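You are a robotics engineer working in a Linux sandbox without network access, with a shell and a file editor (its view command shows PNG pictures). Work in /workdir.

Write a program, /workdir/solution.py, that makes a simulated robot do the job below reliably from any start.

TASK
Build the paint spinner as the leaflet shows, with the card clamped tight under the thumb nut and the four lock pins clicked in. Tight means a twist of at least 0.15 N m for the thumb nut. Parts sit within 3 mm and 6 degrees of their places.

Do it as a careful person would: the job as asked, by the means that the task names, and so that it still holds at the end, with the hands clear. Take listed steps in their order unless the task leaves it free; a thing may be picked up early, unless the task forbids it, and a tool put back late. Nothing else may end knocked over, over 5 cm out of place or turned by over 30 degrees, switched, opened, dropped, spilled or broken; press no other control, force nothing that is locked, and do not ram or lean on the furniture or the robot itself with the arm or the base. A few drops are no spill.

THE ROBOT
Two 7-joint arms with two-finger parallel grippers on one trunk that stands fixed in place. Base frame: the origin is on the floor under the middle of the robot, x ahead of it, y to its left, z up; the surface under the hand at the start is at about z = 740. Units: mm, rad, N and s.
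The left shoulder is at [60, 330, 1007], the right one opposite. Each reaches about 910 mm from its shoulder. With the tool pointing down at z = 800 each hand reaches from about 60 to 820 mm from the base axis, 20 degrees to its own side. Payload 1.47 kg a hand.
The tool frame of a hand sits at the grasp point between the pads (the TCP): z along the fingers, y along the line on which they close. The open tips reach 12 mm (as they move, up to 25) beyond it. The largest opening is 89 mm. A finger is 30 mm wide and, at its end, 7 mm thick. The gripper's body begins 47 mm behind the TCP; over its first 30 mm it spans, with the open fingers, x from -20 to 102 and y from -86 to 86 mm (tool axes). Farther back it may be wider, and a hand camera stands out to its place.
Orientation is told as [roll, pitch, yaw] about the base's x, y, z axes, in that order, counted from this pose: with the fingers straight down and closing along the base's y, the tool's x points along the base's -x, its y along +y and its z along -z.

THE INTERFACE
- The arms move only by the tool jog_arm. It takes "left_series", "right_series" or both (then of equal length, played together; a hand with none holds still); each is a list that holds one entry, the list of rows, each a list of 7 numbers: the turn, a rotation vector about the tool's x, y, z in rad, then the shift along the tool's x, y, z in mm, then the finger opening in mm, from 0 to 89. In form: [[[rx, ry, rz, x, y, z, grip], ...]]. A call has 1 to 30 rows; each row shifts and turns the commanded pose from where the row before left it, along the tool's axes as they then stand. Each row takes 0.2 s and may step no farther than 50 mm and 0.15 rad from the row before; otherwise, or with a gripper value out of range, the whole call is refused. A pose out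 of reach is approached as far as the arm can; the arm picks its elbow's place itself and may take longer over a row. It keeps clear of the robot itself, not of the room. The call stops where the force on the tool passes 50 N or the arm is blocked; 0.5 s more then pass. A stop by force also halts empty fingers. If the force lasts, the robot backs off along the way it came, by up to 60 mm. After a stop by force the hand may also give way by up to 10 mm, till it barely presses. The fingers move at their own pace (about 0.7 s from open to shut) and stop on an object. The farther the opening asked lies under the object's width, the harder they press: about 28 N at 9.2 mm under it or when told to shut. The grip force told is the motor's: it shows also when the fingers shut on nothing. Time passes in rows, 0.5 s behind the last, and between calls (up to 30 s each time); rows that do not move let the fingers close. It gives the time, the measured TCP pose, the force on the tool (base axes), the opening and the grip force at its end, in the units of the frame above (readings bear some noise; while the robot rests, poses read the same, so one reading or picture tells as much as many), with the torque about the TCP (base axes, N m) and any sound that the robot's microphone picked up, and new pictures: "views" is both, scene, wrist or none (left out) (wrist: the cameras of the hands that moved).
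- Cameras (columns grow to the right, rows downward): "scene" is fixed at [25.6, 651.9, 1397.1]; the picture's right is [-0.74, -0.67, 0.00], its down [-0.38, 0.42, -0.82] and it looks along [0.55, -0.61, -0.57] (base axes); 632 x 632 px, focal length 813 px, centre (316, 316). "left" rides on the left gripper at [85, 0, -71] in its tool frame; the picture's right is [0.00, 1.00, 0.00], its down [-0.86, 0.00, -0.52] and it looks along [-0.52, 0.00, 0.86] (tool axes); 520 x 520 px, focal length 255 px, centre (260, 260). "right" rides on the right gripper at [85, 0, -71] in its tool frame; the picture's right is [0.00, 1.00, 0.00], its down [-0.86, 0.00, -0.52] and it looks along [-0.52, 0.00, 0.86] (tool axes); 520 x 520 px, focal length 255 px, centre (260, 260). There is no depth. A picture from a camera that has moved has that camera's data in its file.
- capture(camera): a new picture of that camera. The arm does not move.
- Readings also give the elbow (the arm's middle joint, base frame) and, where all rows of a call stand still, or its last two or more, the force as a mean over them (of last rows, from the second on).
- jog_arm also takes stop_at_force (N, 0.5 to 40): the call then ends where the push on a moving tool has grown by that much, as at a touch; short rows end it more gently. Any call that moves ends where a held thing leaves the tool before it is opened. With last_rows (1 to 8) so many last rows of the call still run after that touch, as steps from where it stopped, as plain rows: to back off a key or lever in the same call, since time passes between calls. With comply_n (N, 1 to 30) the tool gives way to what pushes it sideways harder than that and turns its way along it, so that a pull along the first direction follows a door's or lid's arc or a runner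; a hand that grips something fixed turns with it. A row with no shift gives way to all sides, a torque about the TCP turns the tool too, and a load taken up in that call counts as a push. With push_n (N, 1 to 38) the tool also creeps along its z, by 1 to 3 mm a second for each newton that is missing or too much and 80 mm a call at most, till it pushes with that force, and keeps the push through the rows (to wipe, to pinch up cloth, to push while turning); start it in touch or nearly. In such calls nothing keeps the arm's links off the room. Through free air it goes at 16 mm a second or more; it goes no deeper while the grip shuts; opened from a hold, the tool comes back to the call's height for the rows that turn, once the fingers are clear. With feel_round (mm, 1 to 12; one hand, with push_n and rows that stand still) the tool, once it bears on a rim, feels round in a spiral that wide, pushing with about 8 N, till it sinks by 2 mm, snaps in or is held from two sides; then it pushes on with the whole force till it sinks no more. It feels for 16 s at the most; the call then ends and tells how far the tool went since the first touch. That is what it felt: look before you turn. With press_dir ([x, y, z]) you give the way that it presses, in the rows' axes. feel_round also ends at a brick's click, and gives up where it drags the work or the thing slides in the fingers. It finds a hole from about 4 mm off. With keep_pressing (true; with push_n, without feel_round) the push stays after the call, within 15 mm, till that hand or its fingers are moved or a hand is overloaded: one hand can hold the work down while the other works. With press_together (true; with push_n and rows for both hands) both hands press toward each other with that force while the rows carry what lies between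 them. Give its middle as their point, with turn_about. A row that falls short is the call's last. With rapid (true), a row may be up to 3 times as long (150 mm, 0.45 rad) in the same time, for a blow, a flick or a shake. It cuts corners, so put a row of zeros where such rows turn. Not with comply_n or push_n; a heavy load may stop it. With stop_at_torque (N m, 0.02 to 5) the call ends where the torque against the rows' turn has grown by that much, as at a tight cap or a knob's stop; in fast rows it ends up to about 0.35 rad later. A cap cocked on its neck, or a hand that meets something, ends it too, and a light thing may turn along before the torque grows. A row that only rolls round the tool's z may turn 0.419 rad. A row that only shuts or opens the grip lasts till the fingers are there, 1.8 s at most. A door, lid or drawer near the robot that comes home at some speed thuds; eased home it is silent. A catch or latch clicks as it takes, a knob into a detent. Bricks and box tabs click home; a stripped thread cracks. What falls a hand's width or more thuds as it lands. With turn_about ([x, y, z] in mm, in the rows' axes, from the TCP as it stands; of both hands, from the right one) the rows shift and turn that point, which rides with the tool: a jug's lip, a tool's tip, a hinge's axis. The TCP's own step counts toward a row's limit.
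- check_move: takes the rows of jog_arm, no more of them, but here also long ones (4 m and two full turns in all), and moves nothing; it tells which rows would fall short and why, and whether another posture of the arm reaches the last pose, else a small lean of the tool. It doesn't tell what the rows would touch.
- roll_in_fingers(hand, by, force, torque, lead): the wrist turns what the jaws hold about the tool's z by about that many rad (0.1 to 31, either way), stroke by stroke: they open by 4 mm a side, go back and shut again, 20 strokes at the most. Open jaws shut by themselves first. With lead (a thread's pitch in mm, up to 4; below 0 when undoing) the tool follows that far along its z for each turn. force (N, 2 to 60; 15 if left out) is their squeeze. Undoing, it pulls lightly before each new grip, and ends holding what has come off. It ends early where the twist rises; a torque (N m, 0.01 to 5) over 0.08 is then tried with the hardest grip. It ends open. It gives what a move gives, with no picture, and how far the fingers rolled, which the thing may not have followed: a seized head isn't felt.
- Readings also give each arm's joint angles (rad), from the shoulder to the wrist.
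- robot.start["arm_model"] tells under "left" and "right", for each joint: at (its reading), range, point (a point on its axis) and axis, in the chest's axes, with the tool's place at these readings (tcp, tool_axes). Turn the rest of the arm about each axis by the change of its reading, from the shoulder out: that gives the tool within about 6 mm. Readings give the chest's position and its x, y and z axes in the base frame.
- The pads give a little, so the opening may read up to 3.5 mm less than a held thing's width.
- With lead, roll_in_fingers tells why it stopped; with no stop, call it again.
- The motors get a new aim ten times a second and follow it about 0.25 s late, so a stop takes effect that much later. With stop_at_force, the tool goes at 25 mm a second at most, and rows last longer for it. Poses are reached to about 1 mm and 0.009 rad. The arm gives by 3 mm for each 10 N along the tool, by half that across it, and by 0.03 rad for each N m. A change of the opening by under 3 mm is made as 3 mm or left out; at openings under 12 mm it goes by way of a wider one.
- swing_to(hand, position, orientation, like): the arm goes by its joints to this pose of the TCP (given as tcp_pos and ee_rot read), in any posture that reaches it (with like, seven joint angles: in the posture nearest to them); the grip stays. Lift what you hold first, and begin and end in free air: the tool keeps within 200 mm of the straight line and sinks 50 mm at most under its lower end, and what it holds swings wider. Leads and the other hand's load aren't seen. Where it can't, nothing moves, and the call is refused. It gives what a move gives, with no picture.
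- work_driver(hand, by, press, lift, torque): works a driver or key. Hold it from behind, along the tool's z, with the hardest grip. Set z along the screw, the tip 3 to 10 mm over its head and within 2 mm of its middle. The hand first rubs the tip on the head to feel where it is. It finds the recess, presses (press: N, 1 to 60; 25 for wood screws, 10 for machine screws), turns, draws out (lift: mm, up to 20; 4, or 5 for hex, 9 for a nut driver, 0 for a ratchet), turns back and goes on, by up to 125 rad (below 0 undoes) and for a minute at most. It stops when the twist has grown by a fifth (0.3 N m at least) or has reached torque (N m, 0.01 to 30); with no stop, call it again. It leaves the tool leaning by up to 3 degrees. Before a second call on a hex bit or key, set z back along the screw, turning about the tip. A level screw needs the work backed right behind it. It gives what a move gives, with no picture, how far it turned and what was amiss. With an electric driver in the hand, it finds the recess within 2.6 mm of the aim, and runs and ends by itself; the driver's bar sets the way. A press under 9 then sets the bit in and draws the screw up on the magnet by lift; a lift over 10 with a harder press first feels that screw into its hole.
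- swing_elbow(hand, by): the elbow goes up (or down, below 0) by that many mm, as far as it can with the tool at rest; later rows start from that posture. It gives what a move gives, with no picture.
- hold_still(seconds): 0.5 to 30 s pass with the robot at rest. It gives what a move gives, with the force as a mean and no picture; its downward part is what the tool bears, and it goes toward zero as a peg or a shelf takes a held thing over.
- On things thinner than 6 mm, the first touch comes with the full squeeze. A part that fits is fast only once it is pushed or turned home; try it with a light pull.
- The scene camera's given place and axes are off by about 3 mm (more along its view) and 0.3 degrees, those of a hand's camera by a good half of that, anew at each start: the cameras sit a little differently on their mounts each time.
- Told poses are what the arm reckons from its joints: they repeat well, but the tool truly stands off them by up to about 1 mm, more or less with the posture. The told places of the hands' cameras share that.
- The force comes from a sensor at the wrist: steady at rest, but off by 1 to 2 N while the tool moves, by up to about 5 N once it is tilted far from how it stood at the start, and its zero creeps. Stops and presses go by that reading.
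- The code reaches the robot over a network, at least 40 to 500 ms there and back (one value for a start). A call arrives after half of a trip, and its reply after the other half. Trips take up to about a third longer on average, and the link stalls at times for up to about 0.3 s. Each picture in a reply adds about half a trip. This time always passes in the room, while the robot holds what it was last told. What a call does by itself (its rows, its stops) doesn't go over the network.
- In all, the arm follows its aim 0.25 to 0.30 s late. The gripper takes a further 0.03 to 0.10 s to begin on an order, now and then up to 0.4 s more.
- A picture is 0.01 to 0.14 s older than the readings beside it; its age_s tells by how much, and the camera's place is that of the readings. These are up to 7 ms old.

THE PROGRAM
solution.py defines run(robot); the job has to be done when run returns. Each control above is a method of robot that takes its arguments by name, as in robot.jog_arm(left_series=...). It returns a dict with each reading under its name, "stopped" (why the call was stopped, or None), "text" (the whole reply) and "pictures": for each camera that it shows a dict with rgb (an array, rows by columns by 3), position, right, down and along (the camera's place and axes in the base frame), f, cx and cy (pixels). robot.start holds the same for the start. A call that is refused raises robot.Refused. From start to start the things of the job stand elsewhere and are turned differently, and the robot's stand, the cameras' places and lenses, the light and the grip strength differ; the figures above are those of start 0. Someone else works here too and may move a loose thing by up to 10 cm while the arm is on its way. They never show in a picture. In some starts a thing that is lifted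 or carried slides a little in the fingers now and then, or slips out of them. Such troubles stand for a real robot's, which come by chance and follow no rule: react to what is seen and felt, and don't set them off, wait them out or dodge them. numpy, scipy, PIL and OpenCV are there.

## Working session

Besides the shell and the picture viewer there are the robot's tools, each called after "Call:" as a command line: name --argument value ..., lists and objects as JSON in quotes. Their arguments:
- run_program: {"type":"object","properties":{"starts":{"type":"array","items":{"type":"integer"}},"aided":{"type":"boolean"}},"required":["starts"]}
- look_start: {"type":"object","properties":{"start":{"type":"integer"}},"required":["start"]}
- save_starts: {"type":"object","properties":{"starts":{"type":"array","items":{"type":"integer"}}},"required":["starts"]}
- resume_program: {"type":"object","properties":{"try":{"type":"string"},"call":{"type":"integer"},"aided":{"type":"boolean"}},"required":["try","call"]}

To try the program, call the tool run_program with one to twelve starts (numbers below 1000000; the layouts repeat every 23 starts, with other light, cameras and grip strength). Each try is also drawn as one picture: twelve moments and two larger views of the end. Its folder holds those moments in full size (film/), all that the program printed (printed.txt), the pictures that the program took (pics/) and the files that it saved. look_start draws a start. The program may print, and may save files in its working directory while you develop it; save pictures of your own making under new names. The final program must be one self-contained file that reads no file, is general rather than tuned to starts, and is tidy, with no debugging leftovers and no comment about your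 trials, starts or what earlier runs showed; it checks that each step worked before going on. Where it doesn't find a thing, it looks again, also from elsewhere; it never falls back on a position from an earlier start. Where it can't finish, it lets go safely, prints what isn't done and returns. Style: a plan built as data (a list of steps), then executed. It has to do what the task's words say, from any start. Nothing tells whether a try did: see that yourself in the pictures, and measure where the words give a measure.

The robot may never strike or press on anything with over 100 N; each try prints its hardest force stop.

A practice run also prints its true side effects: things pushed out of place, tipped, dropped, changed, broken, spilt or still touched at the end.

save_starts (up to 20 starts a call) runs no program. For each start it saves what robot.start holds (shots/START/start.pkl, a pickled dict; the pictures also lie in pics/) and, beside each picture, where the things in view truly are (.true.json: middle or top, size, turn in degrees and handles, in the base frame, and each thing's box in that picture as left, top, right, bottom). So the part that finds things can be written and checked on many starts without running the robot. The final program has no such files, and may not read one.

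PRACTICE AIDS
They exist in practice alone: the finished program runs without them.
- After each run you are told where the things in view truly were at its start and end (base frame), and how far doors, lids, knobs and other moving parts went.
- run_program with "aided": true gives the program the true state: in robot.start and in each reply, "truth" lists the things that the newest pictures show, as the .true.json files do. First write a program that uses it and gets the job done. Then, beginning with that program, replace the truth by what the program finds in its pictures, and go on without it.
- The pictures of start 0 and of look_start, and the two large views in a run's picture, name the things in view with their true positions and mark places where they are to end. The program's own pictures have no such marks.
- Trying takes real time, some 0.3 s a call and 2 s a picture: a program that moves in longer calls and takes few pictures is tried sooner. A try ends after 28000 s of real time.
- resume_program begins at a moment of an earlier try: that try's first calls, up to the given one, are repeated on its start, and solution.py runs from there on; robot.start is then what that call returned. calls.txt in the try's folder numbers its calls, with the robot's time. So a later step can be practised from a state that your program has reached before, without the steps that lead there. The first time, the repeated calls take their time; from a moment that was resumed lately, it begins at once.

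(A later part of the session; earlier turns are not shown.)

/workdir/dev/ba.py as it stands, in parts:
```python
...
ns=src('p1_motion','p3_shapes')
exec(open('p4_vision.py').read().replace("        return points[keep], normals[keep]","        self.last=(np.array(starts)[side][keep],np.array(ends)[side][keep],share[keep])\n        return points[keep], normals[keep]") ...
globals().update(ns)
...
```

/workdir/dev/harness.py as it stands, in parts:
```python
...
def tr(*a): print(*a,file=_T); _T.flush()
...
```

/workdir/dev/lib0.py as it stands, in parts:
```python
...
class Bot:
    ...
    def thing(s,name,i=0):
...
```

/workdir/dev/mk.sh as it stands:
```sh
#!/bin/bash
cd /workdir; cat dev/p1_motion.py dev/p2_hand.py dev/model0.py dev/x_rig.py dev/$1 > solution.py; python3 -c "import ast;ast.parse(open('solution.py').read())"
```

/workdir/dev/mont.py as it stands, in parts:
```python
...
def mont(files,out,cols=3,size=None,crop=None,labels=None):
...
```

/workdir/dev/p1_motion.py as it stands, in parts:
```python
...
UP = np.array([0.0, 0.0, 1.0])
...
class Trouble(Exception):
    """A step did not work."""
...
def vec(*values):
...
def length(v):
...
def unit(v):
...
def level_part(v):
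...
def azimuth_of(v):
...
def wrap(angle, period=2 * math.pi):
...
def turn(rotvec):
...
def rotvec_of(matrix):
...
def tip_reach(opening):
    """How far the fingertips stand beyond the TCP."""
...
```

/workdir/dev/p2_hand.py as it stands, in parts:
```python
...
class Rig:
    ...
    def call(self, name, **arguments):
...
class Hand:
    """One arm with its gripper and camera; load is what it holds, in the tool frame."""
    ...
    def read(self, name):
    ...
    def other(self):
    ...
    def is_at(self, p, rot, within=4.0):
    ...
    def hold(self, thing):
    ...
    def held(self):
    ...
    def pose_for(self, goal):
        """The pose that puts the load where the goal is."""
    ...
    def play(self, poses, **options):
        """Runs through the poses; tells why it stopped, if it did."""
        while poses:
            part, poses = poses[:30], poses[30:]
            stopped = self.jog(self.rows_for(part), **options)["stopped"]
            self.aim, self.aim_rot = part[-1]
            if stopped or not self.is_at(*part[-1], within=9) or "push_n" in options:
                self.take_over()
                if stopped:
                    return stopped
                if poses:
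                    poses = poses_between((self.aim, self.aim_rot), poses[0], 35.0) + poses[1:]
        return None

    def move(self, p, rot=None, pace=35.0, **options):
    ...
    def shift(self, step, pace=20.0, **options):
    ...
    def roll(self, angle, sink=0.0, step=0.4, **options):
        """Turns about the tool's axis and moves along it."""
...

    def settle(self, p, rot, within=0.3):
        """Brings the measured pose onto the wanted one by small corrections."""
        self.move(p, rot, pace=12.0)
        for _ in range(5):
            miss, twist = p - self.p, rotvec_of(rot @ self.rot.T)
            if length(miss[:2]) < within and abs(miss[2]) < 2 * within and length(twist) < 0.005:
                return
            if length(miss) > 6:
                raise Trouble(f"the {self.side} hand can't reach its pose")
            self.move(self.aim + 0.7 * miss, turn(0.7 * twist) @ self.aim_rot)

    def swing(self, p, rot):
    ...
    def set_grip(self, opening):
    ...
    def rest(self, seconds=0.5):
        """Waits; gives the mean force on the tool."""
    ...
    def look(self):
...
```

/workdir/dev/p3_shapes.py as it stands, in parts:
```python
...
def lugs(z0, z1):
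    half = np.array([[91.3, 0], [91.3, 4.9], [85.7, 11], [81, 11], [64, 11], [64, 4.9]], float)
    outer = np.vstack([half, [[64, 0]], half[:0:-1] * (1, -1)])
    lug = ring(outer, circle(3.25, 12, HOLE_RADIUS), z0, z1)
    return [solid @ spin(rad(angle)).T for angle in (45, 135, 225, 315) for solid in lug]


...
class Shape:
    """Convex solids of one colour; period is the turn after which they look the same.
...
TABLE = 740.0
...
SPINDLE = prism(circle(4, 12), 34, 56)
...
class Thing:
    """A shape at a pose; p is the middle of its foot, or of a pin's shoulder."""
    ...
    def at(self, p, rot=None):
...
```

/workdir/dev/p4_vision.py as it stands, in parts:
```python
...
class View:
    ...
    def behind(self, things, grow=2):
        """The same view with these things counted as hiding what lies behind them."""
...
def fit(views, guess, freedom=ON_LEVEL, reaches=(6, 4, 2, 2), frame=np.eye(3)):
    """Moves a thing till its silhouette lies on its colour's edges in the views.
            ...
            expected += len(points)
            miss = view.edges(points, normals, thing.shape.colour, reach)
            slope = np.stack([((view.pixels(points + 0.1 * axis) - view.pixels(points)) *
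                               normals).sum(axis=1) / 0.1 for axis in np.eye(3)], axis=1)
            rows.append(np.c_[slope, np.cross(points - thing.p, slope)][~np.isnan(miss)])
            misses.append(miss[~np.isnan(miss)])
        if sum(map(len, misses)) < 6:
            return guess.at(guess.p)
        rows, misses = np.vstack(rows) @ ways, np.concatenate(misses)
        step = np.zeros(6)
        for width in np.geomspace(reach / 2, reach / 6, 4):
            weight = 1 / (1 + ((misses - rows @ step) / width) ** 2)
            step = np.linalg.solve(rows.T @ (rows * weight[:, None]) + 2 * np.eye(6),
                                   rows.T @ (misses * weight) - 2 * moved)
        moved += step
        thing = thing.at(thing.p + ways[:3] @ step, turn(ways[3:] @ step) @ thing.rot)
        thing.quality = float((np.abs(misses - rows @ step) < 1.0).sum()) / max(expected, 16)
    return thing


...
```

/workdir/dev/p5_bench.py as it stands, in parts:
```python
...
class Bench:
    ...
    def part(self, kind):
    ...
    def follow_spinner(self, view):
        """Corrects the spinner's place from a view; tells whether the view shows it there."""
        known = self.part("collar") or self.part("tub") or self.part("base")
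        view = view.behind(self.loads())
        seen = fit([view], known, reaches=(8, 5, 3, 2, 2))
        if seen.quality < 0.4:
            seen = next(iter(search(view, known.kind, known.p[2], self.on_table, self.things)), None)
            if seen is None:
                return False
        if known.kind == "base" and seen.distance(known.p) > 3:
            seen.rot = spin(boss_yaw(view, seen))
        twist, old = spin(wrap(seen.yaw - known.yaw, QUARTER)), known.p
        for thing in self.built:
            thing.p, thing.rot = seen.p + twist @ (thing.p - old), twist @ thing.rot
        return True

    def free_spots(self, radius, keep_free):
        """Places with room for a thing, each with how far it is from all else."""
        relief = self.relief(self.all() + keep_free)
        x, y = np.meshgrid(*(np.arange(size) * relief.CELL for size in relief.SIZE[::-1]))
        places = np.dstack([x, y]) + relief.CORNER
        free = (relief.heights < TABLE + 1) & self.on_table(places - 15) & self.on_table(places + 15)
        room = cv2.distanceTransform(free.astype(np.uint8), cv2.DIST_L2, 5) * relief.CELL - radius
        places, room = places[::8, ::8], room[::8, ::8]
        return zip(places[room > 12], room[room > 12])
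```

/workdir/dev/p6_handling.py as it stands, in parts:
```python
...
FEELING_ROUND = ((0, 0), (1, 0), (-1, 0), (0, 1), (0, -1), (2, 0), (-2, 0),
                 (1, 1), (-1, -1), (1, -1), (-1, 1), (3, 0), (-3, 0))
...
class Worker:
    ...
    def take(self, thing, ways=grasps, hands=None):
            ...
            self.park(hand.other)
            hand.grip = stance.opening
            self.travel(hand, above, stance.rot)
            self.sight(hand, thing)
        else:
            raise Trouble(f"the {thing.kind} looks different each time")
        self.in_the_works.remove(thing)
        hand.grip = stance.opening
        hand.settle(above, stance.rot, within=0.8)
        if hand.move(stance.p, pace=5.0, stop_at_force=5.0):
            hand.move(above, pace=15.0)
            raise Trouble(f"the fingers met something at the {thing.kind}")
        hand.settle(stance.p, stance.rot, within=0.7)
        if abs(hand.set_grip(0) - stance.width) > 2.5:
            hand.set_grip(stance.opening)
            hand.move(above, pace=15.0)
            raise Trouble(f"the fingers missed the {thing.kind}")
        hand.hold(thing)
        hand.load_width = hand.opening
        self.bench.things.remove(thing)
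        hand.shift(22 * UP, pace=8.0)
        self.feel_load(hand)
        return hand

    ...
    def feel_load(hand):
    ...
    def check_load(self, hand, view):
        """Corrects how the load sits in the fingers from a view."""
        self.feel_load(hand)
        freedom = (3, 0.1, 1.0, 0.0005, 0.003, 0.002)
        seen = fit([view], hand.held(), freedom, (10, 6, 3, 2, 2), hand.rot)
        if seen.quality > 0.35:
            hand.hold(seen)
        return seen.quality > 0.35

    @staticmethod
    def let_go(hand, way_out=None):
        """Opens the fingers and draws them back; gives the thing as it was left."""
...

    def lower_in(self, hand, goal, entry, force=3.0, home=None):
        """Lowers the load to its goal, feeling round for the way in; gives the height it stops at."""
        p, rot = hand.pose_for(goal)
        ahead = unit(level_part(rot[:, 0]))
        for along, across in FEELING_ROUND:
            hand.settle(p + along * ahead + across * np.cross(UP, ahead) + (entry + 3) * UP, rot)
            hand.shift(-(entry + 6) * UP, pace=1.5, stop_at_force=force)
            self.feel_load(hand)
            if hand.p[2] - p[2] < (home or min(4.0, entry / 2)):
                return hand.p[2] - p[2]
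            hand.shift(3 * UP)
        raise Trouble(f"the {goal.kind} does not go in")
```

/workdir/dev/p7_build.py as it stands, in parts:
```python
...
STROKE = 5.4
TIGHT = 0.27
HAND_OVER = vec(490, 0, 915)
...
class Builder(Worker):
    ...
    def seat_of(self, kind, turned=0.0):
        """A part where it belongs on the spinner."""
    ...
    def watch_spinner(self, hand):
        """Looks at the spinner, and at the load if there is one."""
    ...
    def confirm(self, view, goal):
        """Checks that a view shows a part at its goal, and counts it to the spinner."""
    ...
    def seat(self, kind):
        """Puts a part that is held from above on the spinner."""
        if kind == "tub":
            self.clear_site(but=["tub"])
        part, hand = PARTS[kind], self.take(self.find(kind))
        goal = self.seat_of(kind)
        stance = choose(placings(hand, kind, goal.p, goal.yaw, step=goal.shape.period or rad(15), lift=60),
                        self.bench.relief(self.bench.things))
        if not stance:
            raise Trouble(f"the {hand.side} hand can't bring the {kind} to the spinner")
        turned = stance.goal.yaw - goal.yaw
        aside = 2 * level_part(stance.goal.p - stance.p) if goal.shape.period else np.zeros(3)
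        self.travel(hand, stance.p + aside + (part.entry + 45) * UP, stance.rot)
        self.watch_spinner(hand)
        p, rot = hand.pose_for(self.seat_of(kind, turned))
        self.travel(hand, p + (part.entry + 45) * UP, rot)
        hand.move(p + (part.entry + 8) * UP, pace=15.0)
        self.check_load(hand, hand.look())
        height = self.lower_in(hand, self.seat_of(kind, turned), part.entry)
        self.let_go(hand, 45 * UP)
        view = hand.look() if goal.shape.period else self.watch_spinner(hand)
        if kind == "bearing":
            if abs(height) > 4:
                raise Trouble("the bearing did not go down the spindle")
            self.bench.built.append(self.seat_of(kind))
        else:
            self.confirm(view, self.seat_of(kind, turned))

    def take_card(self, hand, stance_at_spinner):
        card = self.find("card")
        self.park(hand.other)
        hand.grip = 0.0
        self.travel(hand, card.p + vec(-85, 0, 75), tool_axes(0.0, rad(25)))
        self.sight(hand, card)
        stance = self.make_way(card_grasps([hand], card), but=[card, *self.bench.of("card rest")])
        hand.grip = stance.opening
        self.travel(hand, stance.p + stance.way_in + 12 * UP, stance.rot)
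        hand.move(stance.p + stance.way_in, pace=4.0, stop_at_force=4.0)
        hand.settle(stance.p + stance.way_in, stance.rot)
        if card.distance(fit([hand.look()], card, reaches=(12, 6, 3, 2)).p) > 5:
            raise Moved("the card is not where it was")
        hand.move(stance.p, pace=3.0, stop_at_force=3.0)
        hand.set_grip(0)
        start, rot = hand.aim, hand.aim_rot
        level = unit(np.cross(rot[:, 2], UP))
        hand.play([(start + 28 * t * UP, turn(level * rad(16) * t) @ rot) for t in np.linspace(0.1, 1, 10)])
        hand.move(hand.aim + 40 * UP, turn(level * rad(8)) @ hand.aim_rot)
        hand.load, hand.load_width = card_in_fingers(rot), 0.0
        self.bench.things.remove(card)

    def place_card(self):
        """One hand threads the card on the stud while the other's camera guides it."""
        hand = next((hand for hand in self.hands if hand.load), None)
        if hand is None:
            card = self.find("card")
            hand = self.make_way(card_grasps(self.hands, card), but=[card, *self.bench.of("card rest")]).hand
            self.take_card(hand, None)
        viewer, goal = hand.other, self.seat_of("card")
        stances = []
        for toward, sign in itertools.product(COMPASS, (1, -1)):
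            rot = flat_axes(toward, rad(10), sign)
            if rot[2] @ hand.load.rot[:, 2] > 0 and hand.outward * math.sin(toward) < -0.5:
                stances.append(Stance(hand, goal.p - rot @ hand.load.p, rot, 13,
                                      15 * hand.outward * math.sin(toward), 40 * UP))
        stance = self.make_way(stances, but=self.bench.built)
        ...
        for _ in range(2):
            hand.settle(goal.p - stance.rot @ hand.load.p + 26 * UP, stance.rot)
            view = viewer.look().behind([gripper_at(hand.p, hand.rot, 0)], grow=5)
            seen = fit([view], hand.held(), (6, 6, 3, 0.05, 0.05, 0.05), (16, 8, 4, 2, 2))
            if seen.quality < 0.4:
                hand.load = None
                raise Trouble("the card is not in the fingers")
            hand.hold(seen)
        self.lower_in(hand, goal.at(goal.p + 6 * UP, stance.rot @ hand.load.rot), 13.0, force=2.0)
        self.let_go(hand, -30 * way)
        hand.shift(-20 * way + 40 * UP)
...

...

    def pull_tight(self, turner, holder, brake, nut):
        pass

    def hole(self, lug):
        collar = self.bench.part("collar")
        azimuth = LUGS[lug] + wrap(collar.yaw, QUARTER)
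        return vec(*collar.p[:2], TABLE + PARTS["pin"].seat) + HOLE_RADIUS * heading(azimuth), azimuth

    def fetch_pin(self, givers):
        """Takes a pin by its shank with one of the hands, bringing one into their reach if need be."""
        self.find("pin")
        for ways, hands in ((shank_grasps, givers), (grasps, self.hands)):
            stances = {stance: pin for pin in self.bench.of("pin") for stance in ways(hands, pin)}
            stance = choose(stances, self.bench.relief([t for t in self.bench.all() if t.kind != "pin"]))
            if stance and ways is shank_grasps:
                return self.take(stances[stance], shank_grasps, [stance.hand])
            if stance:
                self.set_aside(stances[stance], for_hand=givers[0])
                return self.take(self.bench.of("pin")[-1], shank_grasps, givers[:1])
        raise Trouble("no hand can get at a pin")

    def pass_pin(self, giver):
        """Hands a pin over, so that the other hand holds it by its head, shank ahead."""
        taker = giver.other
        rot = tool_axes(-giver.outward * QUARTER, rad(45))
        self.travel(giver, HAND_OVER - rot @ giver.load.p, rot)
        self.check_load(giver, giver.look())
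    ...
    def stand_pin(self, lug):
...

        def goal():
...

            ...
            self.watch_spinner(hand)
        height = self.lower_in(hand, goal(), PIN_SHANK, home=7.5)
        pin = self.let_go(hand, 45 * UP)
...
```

```bash
cd /workdir && python3 - <<'E'
def sub(f,a,b):
    s=open('dev/'+f).read(); assert s.count(a)==1,(f,a,s.count(a)); open('dev/'+f,'w').write(s.replace(a,b))
sub('p2_hand.py','''or "push_n" in options:''','''or {"push_n", "comply_n"} & {*options}:''')
sub('p2_hand.py','''    def settle(self, p, rot, within=0.3):
        """Brings the measured pose onto the wanted one by small corrections."""
        self.move(p, rot, pace=12.0)
        for _ in range(5):
            miss, twist = p - self.p, rotvec_of(rot @ self.rot.T)
            if length(miss[:2]) < within and abs(miss[2]) < 2 * within and length(twist) < 0.005:
                return
            if length(miss) > 6:
                raise Trouble(f"the {self.side} hand can't reach its pose")
            self.move(self.aim + 0.7 * miss, turn(0.7 * twist) @ self.aim_rot)
''','''    def settle(self, p, rot, within=0.6):
        """Brings the measured pose onto the wanted one, making up for the arm's lasting error."""
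        for _ in range(4):
            miss, twist = p - self.p, rotvec_of(rot @ self.rot.T)
            if length(miss[:2]) < within and abs(miss[2]) < 2 * within and length(twist) < 0.007:
                return
            share = 1.0 if length(miss) > 2 else 0.6
            if self.move(self.aim + share * miss, turn(twist) @ self.aim_rot, pace=12.0):
                break
        if not self.is_at(p, rot):
            raise Trouble(f"the {self.side} hand can't reach its pose")

    def press(self, force):
        """Pushes straight down and keeps pushing."""
        self.play([(self.aim, self.aim_rot)] * 10, push_n=force, keep_pressing=True,
                  press_dir=(-UP @ self.aim_rot).tolist())
''')
sub('p3_shapes.py','''    half = np.array([[91.3, 0], [91.3, 4.9], [85.7, 11], [81, 11], [64, 11], [64, 4.9]], float)''','''    half = np.array([[90.9, 0], [90.9, 4.9], [85.4, 11], [81, 11], [64, 11], [64, 4.9]], float)''')
sub('p4_vision.py','''        rows, misses = np.vstack(rows) @ ways, np.concatenate(misses)
''','''        near = np.maximum(1.0, 0.7 * np.linalg.norm(np.vstack(rows)[:, :3], axis=1))
        rows, misses = np.vstack(rows) @ ways, np.concatenate(misses)
''')
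sub('p4_vision.py','''< 1.0).sum()) / max(expected, 16)''','''< near).sum()) / max(expected, 16)''')
sub('p5_bench.py','''            thing.p, thing.rot = seen.p + twist @ (thing.p - old), twist @ thing.rot
        return True
''','''            thing.p, thing.rot = seen.p + twist @ (thing.p - old), twist @ thing.rot
        if known.kind == "tub" and not self.part("platter"):
            self.follow_boss(view)
        return True

    def follow_boss(self, view):
        """Corrects the spindle's place from the boss where it shows in the tub."""
        base, tub = self.part("base"), self.part("tub")
        boss = Thing("boss", vec(*tub.p[:2], TABLE), tub.rot)
        covers = [Thing("spindle", boss.p, shape=Shape("grey", [SPINDLE])),
                  *filter(None, [self.part("bearing")])]
        boss = fit([view.behind(covers, grow=3)], boss, (3, 3, 0, 0, 0, 0.03), (5, 3, 2, 2))
        if boss.quality > 0.5:
            base.p = boss.p
''')
sub('p6_handling.py','''        hand.settle(stance.p, stance.rot, within=0.7)
''','''        hand.settle(stance.p, stance.rot, within=0.8)
''')
sub('p6_handling.py','''        hand.settle(above, stance.rot, within=0.8)
''','''        hand.settle(above, stance.rot, within=1.0)
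''')
sub('p6_handling.py','''        hand.hold(thing)
        hand.load_width = hand.opening
''','''        centring = hand.rot[:, 1] * (hand.rot[:, 1] @ (hand.p - stance.p))
        hand.hold(thing.at(thing.p + centring))
        hand.load_width = hand.opening
''')
sub('p6_handling.py','''        freedom = (3, 0.1, 1.0, 0.0005, 0.003, 0.002)
        seen = fit([view], hand.held(), freedom, (10, 6, 3, 2, 2), hand.rot)
        if seen.quality > 0.35:
            hand.hold(seen)
        return seen.quality > 0.35
''','''        firm, slid = (fit([view], hand.held(), freedom, reaches, hand.rot) for freedom, reaches in (
            ((2, 0.6, 0.3, 0.0005, 0.003, 0.002), (6, 3, 2, 2)),
            ((6, 0.6, 6, 0.01, 0.2, 0.05), (20, 12, 6, 3, 2, 2))))
        seen = slid if slid.quality > firm.quality + 0.15 else firm
        if seen.quality > 0.35:
            hand.hold(seen)
        return seen.quality > 0.35
''')
s=open('dev/p6_handling.py').read(); s=s[:s.index('    def lower_in')]+'''    def lower_in(self, hand, goal, entry, engaged=3.0, force=3.0):
        """Lowers the load toward its goal, feeling round for the way in.

        It is in when it has sunk by engaged below the entry; gives the height left to go.
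        """
        for along, across in FEELING_ROUND:
            p, rot = hand.pose_for(goal)
            ahead = unit(level_part(rot[:, 0]))
            hand.settle(p + along * ahead + across * np.cross(UP, ahead) + (entry + 2.5) * UP, rot)
            if not hand.shift(-8 * UP, pace=0.5, stop_at_force=force, comply_n=1.0):
                hand.shift(-(entry - 2) * UP, pace=1.0, stop_at_force=force, comply_n=1.0)
            self.feel_load(hand)
            if hand.p[2] - p[2] < entry - engaged:
                return hand.p[2] - p[2]
            hand.shift(4 * UP, pace=2.0)
        raise Trouble(f"the {goal.kind} does not go in")
'''
open('dev/p6_handling.py','w').write(s)
sub('p7_build.py','''        height = self.lower_in(hand, self.seat_of(kind, turned), part.entry)
        self.let_go(hand, 45 * UP)
        view = hand.look() if goal.shape.period else self.watch_spinner(hand)
        if kind == "bearing":
            if abs(height) > 4:
                raise Trouble("the bearing did not go down the spindle")
            self.bench.built.append(self.seat_of(kind))
        else:
            self.confirm(view, self.seat_of(kind, turned))
''','''        self.lower_in(hand, self.seat_of(kind, turned), part.entry, min(3.5, part.entry / 2))
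        self.let_go(hand, 45 * UP)
        view = hand.look() if goal.shape.period else self.watch_spinner(hand)
        self.confirm(view, self.seat_of(kind, turned))
''')
sub('p7_build.py','''13.0, force=2.0)''','''13.0, 8.0, force=2.0)''')
sub('p7_build.py','''PIN_SHANK, home=7.5)''','''PIN_SHANK, 2.5)''')
sub('p7_build.py','''def take_card(self, hand, stance_at_spinner):''','''def take_card(self, hand):''')
sub('p7_build.py','''self.take_card(hand, None)''','''self.take_card(hand)''')
sub('p7_build.py','''    def pull_tight(self, turner, holder, brake, nut):
        pass
''','''    def pull_tight(self, turner, holder, brake, nut):
        """Turns the nut on in small steps against a firm brake; gives the twist that it reached."""
        twist = 0.0
        for push in (12.0, 16.0, 20.0):
            toward = azimuth_of(brake.rot[:, 2])
            turner.roll(wrap(azimuth_of(turner.aim_rot[:, 1]) - toward - 0.25, math.pi) % math.pi + 0.01)
            turner.settle(nut.p + (3 + tip_reach(32)) * UP, turner.aim_rot)
            turner.rest(1.0)
            slack = turner.read("wrist_torque")[2]
            turner.set_grip(0)
            holder.shift(-10 * UP, pace=1.0, stop_at_force=2.0)
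            turner.shift(-3 * UP)
            holder.press(push)
            twists = []
            while len(twists) < 16 and twist < TIGHT:
                turner.roll(0.05)
                turner.rest()
                twists.append(turner.read("wrist_torque")[2] - slack)
                twist = max(twist, min(twists[-2:]) if len(twists) > 1 else 0.0)
            holder.move(brake.p + 5 * UP)
            turner.set_grip(40)
            if twist >= TIGHT:
                break
            turner.roll(-0.05 * len(twists) - 1.0)
        return twist
''')
sub('p7_build.py',"TIGHT = 0.27","TIGHT = 0.23")
E
cat > dev/x4.py <<'E'

_rest=Hand.rest
def _rest2(h,seconds=0.5):
    r=_rest(h,seconds)
    if traceback.extract_stack()[-2].name=='pull_tight':
        F,T,G=h.read('force'),h.read('wrist_torque'),h.other.read('force')
        h.rig.call('capture',camera=h.side)
        tr('      twist',T,'F',F,'holder',G,h.other.p,[(_TRUTH[k][0]['yaw'],_TRUTH[k][0]['tilt']) for k in('nut','platter','card','tub') if k in _TRUTH],_TRUTH['nut'][0]['centre'])
    return r
Hand.rest=_rest2
E
python3 dev/mk.py --resume 019_start3 8 --last 10 --exp x4.py
```

```text
resume 019_start3 call 248
1819 lines
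```

Call:
resume_program --try "019_start3" --call 248 --aided true

```text
start 3: the program ran to its end; ended at 582 s after 237 calls; force stops 0; side effects: none; picture: runs/023_start3/film.png
truly, at the start (base frame, mm): spinner base middle [607.0, 115.0, 768.0], turned -11.0 degrees; drip tub middle [703.0, 304.0, 755.0], turned 2.0 degrees; thrust bearing middle [575.0, 447.0, 745.0], turned 50.0 degrees; spinner platter middle [499.0, 383.0, 757.0], turned 90.0 degrees; spin card middle [475.0, -138.0, 759.0], turned -118.0 degrees; splash collar middle [658.0, -142.0, 759.0], turned -32.0 degrees; thumb nut middle [526.0, -66.0, 747.0], turned -161.0 degrees; lock pin middle [383.0, 213.0, 747.0], turned 134.0 degrees; lock pin middle [368.0, -270.0, 747.0], turned 7.0 degrees; lock pin middle [708.0, 107.0, 747.0], turned -7.0 degrees; lock pin middle [393.0, 87.0, 747.0], turned -147.0 degrees; platter rest middle [455.0, 225.0, 749.0], turned -90.0 degrees; card rest middle [475.0, -138.0, 749.0], turned -118.0 degrees; pin holder middle [455.0, 50.0, 748.0], turned -90.0 degrees
truly, at the end (base frame, mm): spinner base middle [558.0, 51.0, 768.0], turned 0.0 degrees; drip tub middle [558.0, 51.0, 777.0], turned 0.0 degrees; spinner platter middle [558.0, 51.0, 801.0], turned 39.0 degrees; spin card middle [558.0, 50.0, 802.0], turned -150.0 degrees; splash collar middle [558.0, 51.0, 806.0], turned 0.0 degrees; thumb nut middle [558.0, 51.0, 810.0], turned 123.0 degrees; lock pin middle [383.0, 213.0, 747.0], turned 134.0 degrees; lock pin middle [368.0, -270.0, 747.0], turned 7.0 degrees; lock pin middle [708.0, 107.0, 747.0], turned -7.0 degrees; lock pin middle [615.0, 108.0, 805.0], turned -44.0 degrees; pin holder middle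 [455.0, 50.0, 748.0], turned -90.0 degrees; platter rest middle [455.0, 225.0, 749.0], turned -90.0 degrees; spinner leaflet middle [895.0, -32.0, 873.0], turned -85.0 degrees; card rest middle [475.0, -141.0, 749.0], turned -117.0 degrees
[485] The paint spinner is built.
calls 485 time 581.7
```

```bash
cd /workdir && f=runs/023_start3/trace.txt; grep -n "STEP\|== end\|!!" $f; awk '/STEP 8/,/end 8/' $f | grep -v "settle\|look" | cut -c1-175 | awk 'NR<22 || /twist|pull_tight|fit|stop.*torque/' | grep -v "pull_tight>roll"
```

```text
1:== STEP 8 tighten the thumb nut (call 248)
147:== end 8 ok=True call 420 t=490 real 409
148:== STEP 9 put the splash collar on the tub (call 420)
176:== end 9 ok=True call 442 t=523 real 34
177:== STEP 10 stand a pin in the far left lug (call 442)
226:== end 10 ok=True call 485 t=582 real 71
227:!! The paint spinner is built.
== STEP 8 tighten the thumb nut (call 248)
   249 292s r _run_module_as_main>tighten_nut>travel p[557.7  51.5 872.8] w38.8 F[ 0.2  0.1 -0.7] T[-0.03  0.01 -0.01] 
     fit follow_spinner tub p[558.33  51.44 762.  ] moved [-0.17 -0.18  0.  ] turned 0.0 tilt 0.0 q0.64 err [ 0.3 -0.6  0. ] tilt0 dyaw -0.3
     fit tighten_nut nut p[558.08  50.89 813.  ] moved [ 0.03 -0.23  0.  ] turned 0.0 tilt 0.0 q0.58 err [ 0.1 -1.1  0.2] tilt0
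   252 297s l _run_module_as_main>tighten_nut>travel p[557.8 146.1 827.2] w0.0 F[0.2 0.  0.5] T[-0.01 -0.01 -0.09] 
   253 299s l _run_module_as_main>tighten_nut p[557.7 115.6 819.9] w0.0 F[0.2 0.2 0.2] T[-0.06  0.01 -0.09] 
   254 301s r _run_module_as_main>tighten_nut>roll p[558.4  51.4 872.5] w38.8 F[ 0.4  0.1 -0.9] T[ 0.    0.05 -0.02] 
   259 306s r _run_module_as_main>tighten_nut>set_grip p[558.2  51.6 840.5] w32.0 F[ 0.7 -0.3 -0.3] T[-0.05  0.02 -0.01] 
   260 308s l _run_module_as_main>tighten_nut>shift p[558.2 115.9 814.4] w0.0 F[0. 0. 1.] T[-0.07 -0.01 -0.05] stopped in row 8 (left hand): F; 
   261 309s l _run_module_as_main>tighten_nut>shift p[558.3 115.9 814. ] w0.0 F[-0.6  0.6  3.8] T[-0.1   0.02 -0.12] 
   262 312s r _run_module_as_main>tighten_nut>roll p[558.2  51.9 838.9] w32.0 F[ 1.1  0.9 -0.6] T[-0.01 -0.01  0.  ] 
   263 314s l _run_module_as_main>tighten_nut p[558.6 114.8 820.7] w0.0 F[ 0.2 -0.1  0.2] T[-0.03  0.   -0.1 ] 
   264 315s r _run_module_as_main>tighten_nut>set_grip p[558.3  51.8 838.9] w40.4 F[ 0.4 -0.1 -0.7] T[ 0.01  0.05 -0.02] 
   265 318s r _run_module_as_main>tighten_nut>roll p[558.2  51.4 838.9] w40.4 F[ 0.2  0.  -0.7] T[0.01 0.01 0.  ] 
   269 322s r _run_module_as_main>tighten_nut>set_grip p[558.2  51.2 839.4] w32.4 F[ 0.6 -0.1 -0.3] T[ 0.    0.05 -0.02] 
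   270 324s l _run_module_as_main>tighten_nut>shift p[559.  115.1 814.6] w0.0 F[0.3 0.1 1. ] T[-0.05  0.   -0.1 ] stopped in row 8 (left hand): F; 
   271 325s l _run_module_as_main>tighten_nut>shift p[559.1 115.1 814.1] w0.0 F[-0.6  0.6  3.9] T[-0.09  0.01 -0.13] 
   272 330s r _run_module_as_main>tighten_nut>roll p[558.4  51.8 837.8] w32.4 F[ 0.6  0.5 -0.4] T[-0.03  0.02 -0.01] 
   273 330s l _run_module_as_main>tighten_nut p[557.5 115.2 819.7] w0.0 F[ 0.3 -0.6  0.3] T[-0.01  0.   -0.11] 
   274 332s r _run_module_as_main>tighten_nut>set_grip p[558.4  51.6 837.8] w40.0 F[ 0.2  0.  -0.6] T[ 0.01  0.01 -0.01] 
   275 335s r _run_module_as_main>tighten_nut>roll p[558.3  51.4 838. ] w40.0 F[ 0.4  0.  -0.6] T[-0.01  0.05 -0.01] 
   312 402s r _run_module_as_main>tighten_nut>roll p[557.9  50.8 831.8] w31.6 F[ 1.8  0.2 -0.6] T[ 0.02  0.06 -0.04] stopped in row 14 (right hand): the torque grew by the amo
      twist [ 0.05  0.01 -0.01] F [ 0.2 -0.2 -0.6] holder [ 0.3 -0.1  0.3] [559.2 115.6 821.9] [(166.0, 0), (55.0, 0), (-136.0, 0), (0.0, 0)] [558.0, 52.0, 810.0]
   320 411s r tighten_nut>pull_tight>set_grip p[558.6  51.  831.3] w32.4 F[ 0.4  0.  -0.4] T[ 0.04  0.01 -0.01] 
   321 414s l tighten_nut>pull_tight>shift p[559.  115.5 814.6] w0.0 F[ 0.5 -0.1  1.6] T[ 0.01  0.01 -0.14] stopped in row 9 (left hand): F; 
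   322 414s r tighten_nut>pull_tight>shift p[558.7  51.  831.2] w32.4 F[-0.6 -1.2  4.1] T[-0.07  0.05  0.  ] 
   323 417s l tighten_nut>pull_tight>press p[559.6 115.7 812.5] w0.0 F[-1.4  2.2 11.6] T[-0.21  0.08 -0.22] 
      twist [-0.26 -0.03  0.04] F [-0.2 -0.6  3.7] holder [-1.   2.2 11.4] [560.1 115.8 812.5] [(163.0, 1), (54.0, 1), (-137.0, 1), (0.0, 0)] [559.0, 52.0, 810.0]
      twist [-0.29 -0.05  0.04] F [1.7 0.6 3.5] holder [-0.2  1.8 11. ] [560.5 115.7 812.5] [(160.0, 1), (53.0, 1), (-137.0, 1), (0.0, 0)] [558.0, 52.0, 810.0]
      twist [-0.3  -0.04  0.06] F [ 0.  -0.5  3.8] holder [-0.1  2.7 12.5] [561.2 115.7 812.1] [(157.0, 2), (53.0, 2), (-138.0, 2), (0.0, 0)] [559.0, 52.0, 810.0]
      twist [-0.32 -0.07  0.09] F [-0.1 -0.4  4. ] holder [ 0.7  2.5 11.7] [561.5 115.7 811.9] [(155.0, 2), (52.0, 2), (-138.0, 2), (0.0, 0)] [559.0, 52.0, 810.0]
      twist [-0.26 -0.02  0.12] F [0.3 0.7 3.7] holder [ 1.3  2.  11.6] [561.6 115.7 812. ] [(152.0, 2), (52.0, 2), (-139.0, 2), (0.0, 0)] [559.0, 52.0, 810.0]
      twist [-0.22  0.    0.14] F [0.2 0.2 4. ] holder [ 2.   1.8 11.2] [561.9 115.7 811.9] [(149.0, 2), (51.0, 2), (-139.0, 2), (0.0, 0)] [558.0, 52.0, 810.0]
      twist [-0.22  0.    0.14] F [0.  0.2 4.1] holder [ 2.4  1.6 11.2] [562.1 115.7 811.9] [(147.0, 2), (51.0, 2), (-140.0, 2), (0.0, 0)] [558.0, 52.0, 810.0]
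      twist [-0.29  0.    0.14] F [-0.1  0.7  3.8] holder [ 2.8  1.  11.6] [562.5 115.8 811.7] [(144.0, 2), (50.0, 2), (-141.0, 2), (0.0, 0)] [558.0, 52.0, 810.0]
      twist [-0.29 -0.02  0.18] F [-0.2  0.6  3.9] holder [ 3.5  1.  10.9] [562.7 115.9 811.5] [(141.0, 2), (49.0, 2), (-142.0, 2), (0.0, 0)] [558.0, 52.0, 810.0]
      twist [-0.31  0.04  0.17] F [0.2 1.  3.7] holder [ 3.6  1.3 12.8] [563.1 115.7 811.2] [(139.0, 3), (48.0, 3), (-142.0, 3), (0.0, 0)] [558.0, 52.0, 810.0]
      twist [-0.24  0.02  0.2 ] F [-0.1  0.7  3.7] holder [ 3.7  1.3 12.7] [563.3 115.8 811. ] [(136.0, 3), (47.0, 3), (-143.0, 3), (0.0, 0)] [558.0, 52.0, 810.0]
      twist [-0.3   0.04  0.2 ] F [0.6 1.3 3.4] holder [ 4.3  0.9 12. ] [563.6 115.8 810.9] [(134.0, 3), (47.0, 3), (-144.0, 3), (0.0, 0)] [558.0, 52.0, 810.0]
      twist [-0.24  0.02  0.21] F [0.6 1.4 3.3] holder [ 4.2  0.8 11.6] [563.6 116.  810.7] [(134.0, 4), (46.0, 4), (-144.0, 4), (0.0, 0)] [558.0, 52.0, 810.0]
      twist [-0.21  0.01  0.19] F [-0.1  1.4  3.5] holder [ 4.2  1.1 11.3] [563.6 116.1 810.5] [(133.0, 4), (46.0, 4), (-144.0, 4), (0.0, 0)] [558.0, 53.0, 810.0]
      twist [-0.13  0.03  0.12] F [0.5 2.9 3.2] holder [ 3.3  1.3 12.5] [563.5 116.  810.3] [(133.0, 5), (46.0, 5), (-144.0, 5), (0.0, 0)] [558.0, 53.0, 810.0]
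      twist [-0.19  0.07  0.21] F [-1.8  1.9  3.9] holder [ 4.2  1.  11.6] [563.7 116.  810. ] [(133.0, 5), (46.0, 5), (-144.0, 5), (0.0, 0)] [558.0, 53.0, 810.0]
   372 449s l _run_module_as_main>tighten_nut>pull_tight p[559.3 115.3 811.6] w0.0 F[2.8 0.6 4.7] T[-0.03  0.04 -0.1 ] 
   373 450s r tighten_nut>pull_tight>set_grip p[557.2  53.  830.9] w40.0 F[ 0.3  0.  -0.6] T[0.01 0.04 0.01] 
      twist [ 0.09  0.05 -0.01] F [ 0.4 -0.5 -0.6] holder [0.5 0.6 1.9] [558.1 115.4 810.1] [(134.0, 7), (47.0, 7), (-143.0, 7), (0.0, 0)] [558.0, 54.0, 811.0]
   380 458s r tighten_nut>pull_tight>set_grip p[557.1  52.7 832.3] w33.2 F[ 0.5  3.2 -0.5] T[ 0.06  0.04 -0.01] 
   381 458s l tighten_nut>pull_tight>shift p[558.  115.2 811. ] w0.0 F[0.6 0.5 1.8] T[-0.07  0.01 -0.14] stopped in row 2 (left hand): F; 
   382 459s r tighten_nut>pull_tight>shift p[557.1  52.8 832.3] w33.2 F[-0.6 -1.1  4. ] T[-0.02  0.1   0.01] 
   383 462s l tighten_nut>pull_tight>press p[558.8 115.6 809.3] w0.0 F[-3.   3.3 15.3] T[-0.3   0.12 -0.21] 
      twist [-0.4  -0.1   0.02] F [1.1 0.3 3.9] holder [-1.6  3.2 16.2] [560.4 115.8 808.9] [(132.0, 7), (44.0, 7), (-146.0, 7), (0.0, 0)] [558.0, 53.0, 811.0]
      twist [-0.34 -0.1   0.17] F [ 1.2 -0.2  4.3] holder [ 2.   2.5 15.1] [562.  116.1 809.1] [(129.0, 7), (42.0, 7), (-148.0, 7), (0.0, 0)] [558.0, 53.0, 810.0]
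      twist [-0.33 -0.11  0.22] F [0.2 0.9 4.3] holder [ 3.6  2.8 14.8] [562.5 116.  808.9] [(128.0, 7), (41.0, 7), (-149.0, 7), (0.0, 0)] [558.0, 53.0, 811.0]
      twist [-0.32 -0.09  0.19] F [0.6 1.1 4.2] holder [ 3.2  3.2 16.5] [563.  116.3 808.4] [(127.0, 8), (40.0, 8), (-150.0, 8), (0.0, 0)] [558.0, 54.0, 811.0]
      twist [-0.33 -0.13  0.22] F [-0.2  1.3  3.9] holder [ 3.7  2.8 15.7] [563.1 116.4 808.1] [(127.0, 8), (40.0, 8), (-150.0, 8), (0.0, 0)] [558.0, 54.0, 811.0]
      twist [-0.3  -0.07  0.18] F [-0.1  0.9  4.1] holder [ 3.5  2.9 15.3] [563.  116.4 807.7] [(127.0, 9), (40.0, 9), (-150.0, 9), (0.0, 0)] [558.0, 54.0, 811.0]
      twist [-0.28 -0.02  0.18] F [-1.9  1.1  3.9] holder [ 3.8  2.9 15. ] [563.1 116.4 807.6] [(127.0, 9), (40.0, 9), (-150.0, 9), (0.0, 0)] [558.0, 54.0, 811.0]
      twist [-0.23 -0.04  0.19] F [0.4 2.5 4. ] holder [ 3.9  2.7 15.1] [563.1 116.4 807.6] [(126.0, 9), (39.0, 9), (-150.0, 9), (0.0, 0)] [558.0, 54.0, 811.0]
      twist [-0.33 -0.02  0.25] F [-1.9  1.2  4.3] holder [ 4.8  2.9 16.1] [563.5 116.4 807.4] [(124.0, 9), (39.0, 9), (-151.0, 9), (0.0, 0)] [558.0, 54.0, 811.0]
      twist [-0.29  0.04  0.25] F [-1.5  1.2  4. ] holder [ 5.2  2.7 15.6] [563.7 116.4 807.5] [(122.0, 9), (38.0, 9), (-151.0, 9), (0.0, 0)] [558.0, 54.0, 811.0]
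   414 482s l _run_module_as_main>tighten_nut>pull_tight p[558.9 115.3 809.6] w0.0 F[1.9 0.6 3. ] T[-0.04  0.   -0.04] 
   415 484s r tighten_nut>pull_tight>set_grip p[556.2  53.8 831.9] w40.0 F[ 0.5 -0.4 -0.6] T[0.07 0.05 0.  ] 
     fit tighten_nut nut p[558.48  50.33 802.16] moved [ 0.4  -0.56 -1.97] turned 0.0 tilt 0.0 q0.53 err [ 0.5 -0.7 -0.6] tilt0
```

```bash
cd /workdir && f=runs/023_start3/trace.txt; awk '/STEP 9/,/end 10/' $f | grep -v "settle" | sed 's/_run_module_as_main>//; s/ T\[[^]]*\]//' | cut -c1-160
```

```text
== STEP 9 put the splash collar on the tub (call 420)
   421 497s r seat>take>travel p[ 623.5 -198.1  823.1] w22.0 F[ 0.2 -0.3 -0.6] 
  look #2 call 423 right q[ 2.41 -1.43 -1.53  1.65 -1.43  1.6   1.47]
     fit measure collar p[ 657.92 -142.41  740.  ] moved [0.36 0.31 0.  ] turned 0.1 tilt 0.0 q0.89 err [-0.1 -0.4  0.4] tilt0 dyaw 0.3
     fit measure collar p[ 657.92 -142.41  740.  ] moved [ 0.02 -0.23  0.  ] turned 0.1 tilt 0.0 q0.89 err [-0.1 -0.4  0.3] tilt0 dyaw 0.3
   424 501s r seat>take p[ 623.7 -197.1  785.2] w22.0 F[ 0.1 -0.2 -0.7] 
   425 502s r seat>take>set_grip p[ 623.7 -197.1  785.1] w5.2 F[ 0.  -0.3 -0.8] 
   426 503s r seat>take>shift p[ 623.9 -197.3  807.4] w5.2 F[ 0.4 -0.2 -1.5] 
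   427 506s r seat>travel p[572.7  53.1 894.2] w5.2 F[ 0.  -0.3 -1.1] right hand out of reach, approached as far as the arm can: row 14 (row 14: joint 1 at its 
   428 507s r seat>travel p[573.7  53.  894.3] w5.2 F[ 0.1 -0.2 -1.4] right hand out of reach, approached as far as the arm can: row 1 (row 1: joint 1 at its en
  look #3 call 430 right q[ 3.06 -1.24 -1.63  1.24 -1.24  1.63  1.29]
     fit <genexpr> collar p[581.36 116.08 848.84] moved [-0.45 -0.91 -0.36] turned 0.0 tilt 0.0 q0.83 err [ 0.4 -0.9  0.2] tilt0 dyaw 0.1
     fit <genexpr> collar p[581.43 116.08 848.98] moved [-0.38 -0.91 -0.22] turned 0.3 tilt 0.3 q0.82 err [ 0.5 -0.8  0.3] tilt0 dyaw 0.1
     fit follow_spinner tub p[557.88  50.18 762.  ] moved [-0.45 -1.27  0.  ] turned 0.2 tilt 0.0 q0.71 err [-0.1 -0.8  0. ] tilt0 dyaw -0.5
   431 510s r seat>travel p[556.7 -13.6 882.8] w5.2 F[ 0.4 -0.7 -1.2] 
   432 511s r seat p[556.3 -13.2 845.5] w5.2 F[ 0.1 -0.2 -1.3] 
  look #4 call 434 right q[ 2.78 -1.29 -1.61  1.59 -1.29  1.54  1.23]
     fit <genexpr> collar p[556.88  49.79 800.3 ] moved [ 0.01 -0.22  0.05] turned 0.1 tilt 0.2 q0.87 err [-0.2 -1.1 -0.3] tilt0 dyaw -0.3
     fit <genexpr> collar p[557.03  49.46 800.81] moved [ 0.16 -0.55  0.56] turned 0.6 tilt 0.8 q0.87 err [ 0.  -1.3  0.2] tilt0 dyaw -0.1
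   437 518s r seat>lower_in>shift p[558.  -13.6 832.4] w5.2 F[ 0.4 -0.3 -0.3] 
   438 519s r seat>lower_in>shift p[558.  -13.4 832.2] w5.2 F[ 0.2 -0.1  0.1] stopped in row 4 (right hand): F; 
   439 520s r seat>let_go>set_grip p[558.  -13.4 832.1] w14.8 F[ 0.2 -0.1 -0.6] 
   440 522s r seat>let_go>shift p[558.2 -13.7 877.2] w14.8 F[ 0.2 -0.4 -0.5] 
  look #5 call 442 right q[ 2.79 -1.26 -1.57  1.55 -1.26  1.58  1.21]
     fit confirm collar p[558.42  50.06 787.03] moved [ 0.54 -0.11  0.03] turned 0.7 tilt 0.7 q0.73 err [ 0.2 -0.8  0.4] tilt0 dyaw -0.4
     fit confirm collar p[558.04  50.36 787.  ] moved [-0.38  0.3   0.  ] turned 0.0 tilt 0.0 q0.69 err [ 0.  -0.6  0.4] tilt0 dyaw -0.5
== end 9 ok=True call 442 t=523 real 34
== STEP 10 stand a pin in the far left lug (call 442)
   443 526s r fetch_pin>take>travel p[377.8  76.2 875.5] w18.0 F[ 0.3 -0.2 -0.5] 
   444 527s r fetch_pin>take>travel p[377.7  76.8 798.3] w18.0 F[ 0.  -0.2 -0.7] 
  look #6 call 446 right q[ 2.9  -1.34 -1.61  1.94 -1.37  1.45  1.1 ]
     fit measure pin p[391.85  85.81 746.6 ] moved [-0.12  0.34  0.  ] turned 0.4 tilt 0.0 q1.00 err [-0.6 -0.8 -0.4] tilt90 dyaw 0.5
     fit measure pin p[391.86  85.82 746.6 ] moved [ 0.22 -0.12  0.  ] turned 0.4 tilt 0.0 q1.00 err [-0.6 -0.8 -0.4] tilt90 dyaw 0.5
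   449 532s r stand_pin>fetch_pin>take p[377.5  77.6 766.9] w18.0 F[ 0.3 -0.1 -0.6] 
   451 534s r fetch_pin>take>set_grip p[377.9  76.6 766.9] w5.6 F[ 0.2 -0.1 -0.6] 
   452 535s r fetch_pin>take>shift p[378.5  76.8 789.8] w5.6 F[ 0.3 -0.2 -0.4] 
   453 538s r stand_pin>pass_pin>travel p[490.3 -26.2 918.2] w5.6 F[ 0.8 -0.4 -1.2] 
  look #7 call 455 right q[ 2.19 -1.71 -1.41  2.18 -1.31  1.04 -0.41]
     fit <genexpr> pin p[489.68   0.69 915.78] moved [-0.17  0.31  0.32] turned 0.0 tilt 45.0 q0.68 err [-0.3 -0.9 -0.8] tilt45 dyaw -0.7
     fit <genexpr> pin p[489.89  -0.49 920.53] moved [ 0.04 -0.87  5.07] turned 2.8 tilt 47.8 q0.89 err [-0.1 -2.1  4. ] tilt45 dyaw -0.7
   456 543s l stand_pin>pass_pin>travel p[424.3  40.5 966.2] w26.0 F[0.1 0.  0.4] 
  look #8 call 458 left q[ 0.67 -0.18 -0.21  2.4   0.93  0.8  -0.19]
   459 546s l stand_pin>pass_pin p[495.1  34.5 958.4] w26.0 F[-0.1 -0.3  0.6] 
  look #9 call 461 left q[ 0.63  0.05 -0.26  2.16  0.96  0.88 -0.25]
     fit pass_pin pin p[489.98   0.98 916.39] moved [ 0.09  1.48 -4.14] turned 0.4 tilt 47.4 q0.72 err [-0.  -0.6 -0.1] tilt45 dyaw -0.6
   462 548s l stand_pin>pass_pin p[494.3  27.2 944.6] w26.0 F[ 0.4 -0.4  0.6] 
   463 549s l stand_pin>pass_pin p[494.5  18.8 936.7] w26.0 F[ 0.3 -0.1  0.2] 
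   467 553s l stand_pin>pass_pin>set_grip p[494.9  19.  936.7] w14.0 F[ 0.1 -0.2  0.8] 
   468 554s r pass_pin>let_go>set_grip p[490.  -25.8 918. ] w16.0 F[ 0.3  0.3 -0.5] 
   469 555s r pass_pin>let_go>shift p[490.1 -53.5 945.6] w16.0 F[ 0.3  0.1 -0.5] 
   470 559s r pass_pin>park>travel p[ 499.9 -419.8  960.1] w16.0 F[ 0.  -0.2 -0.5] 
   471 562s r pass_pin>park>swing p[ 499.4 -420.2  959.7] w16.0 F[ 0.3 -0.4 -0.5] 
   472 565s l stand_pin>travel p[619.4 110.1 878.7] w14.0 F[0.3 0.  0.7] 
  look #10 call 474 left q[ 0.81  0.59 -0.55  1.58  0.33  1.07  0.95]
     fit <genexpr> pin p[615.37 106.25 851.56] moved [ 0.1  -0.44  0.  ] turned 0.0 tilt 90.1 q0.57 err [-0.6 -0.8  0.2] tilt2 dyaw 105.4
     fit <genexpr> pin p[617.21 108.66 847.84] moved [ 1.94  1.97 -3.71] turned 3.4 tilt 90.1 q0.16 err [ 1.2  1.7 -3.5] tilt2 dyaw -92.7
     fit follow_spinner collar p[558.16  50.14 787.  ] moved [ 0.12 -0.22  0.  ] turned 0.3 tilt 0.0 q0.82 err [ 0.2 -0.9  0.4] tilt0 dyaw -0.1
   475 568s l stand_pin p[618.8 110.5 843.1] w14.0 F[ 0.4 -0.3  0.8] 
  look #11 call 477 left q[ 0.79  0.63 -0.52  1.62  0.36  0.99  0.94]
     fit <genexpr> pin p[615.32 106.99 816.46] moved [ 0.35  0.04 -0.  ] turned 0.0 tilt 90.1 q0.64 err [-0.7 -1.   0.1] tilt2 dyaw 105.4
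     fit <genexpr> pin p[615.52 107.4  815.54] moved [ 0.56  0.45 -0.92] turned 7.1 tilt 90.1 q0.25 err [-0.4 -0.6 -0.8] tilt2 dyaw -92.3
     fit follow_spinner collar p[558.32  50.05 787.  ] moved [ 0.16 -0.09  0.  ] turned 0.2 tilt 0.0 q0.76 err [ 0.3 -0.9  0.4] tilt0 dyaw 0.1
   482 577s l stand_pin>lower_in>shift p[619.1 110.7 832.5] w14.0 F[0.7 0.1 2.8] 
   483 578s l stand_pin>lower_in>shift p[619.7 111.5 829.8] w14.0 F[ 0.3 -0.5  2.5] stopped in row 6 (left hand): F; 
   484 579s l stand_pin>let_go>set_grip p[620.2 112.1 829.1] w23.6 F[ 0.3 -0.1  0.5] 
   485 582s l stand_pin>let_go>shift p[620.2 112.  874.5] w23.6 F[ 0.3 -0.5  0.6] 
== end 10 ok=True call 485 t=582 real 71
```

```bash
cd /workdir && ls runs/023_start3/film runs/023_start3/pics | tail -50 | tr '\n' ' '; python3 - <<'E'
import sys,glob; sys.path.insert(0,'dev')
from mont import mont
from PIL import Image
import numpy as np
P=sorted(glob.glob('runs/023_start3/pics/*_left.png'))[-4:]
ims=[np.array(Image.open(p).convert('RGB').crop((160,200,360,400)).resize((500,500),Image.BICUBIC)) for p in P[1:]]
f=Image.open('runs/023_start3/film.png').convert('RGB')
ims+= [np.array(f.crop((120,600,520,1000)).resize((500,500))),np.array(f.crop((760,600,1160,1000)).resize((500,500)))]
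mont(ims,'tmp/a.png',3)
E
```

```text
409_right.json 409_right.png 412_right.json 412_right.png 415_right.json 415_right.png 424_right.json 424_right.png 431_right.json 431_right.png 434_right.json 434_right.png 437_right.json 437_right.png 440_right.json 440_right.png 443_right.json 443_right.png 446_right.json 446_right.png 449_right.json 449_right.png 453_right.json 453_right.png 456_right.json 456_right.png 459_right.json 459_right.png 465_right.json 465_right.png 469_right.json 469_right.png 477_right.json 477_right.png 481_right.json 481_right.png 489_right.json 489_right.png 493_right.json 493_right.png 503_right.json 503_right.png 506_left.json 506_left.png 509_left.json 509_left.png 523_left.json 523_left.png 526_left.json 526_left.png 
```

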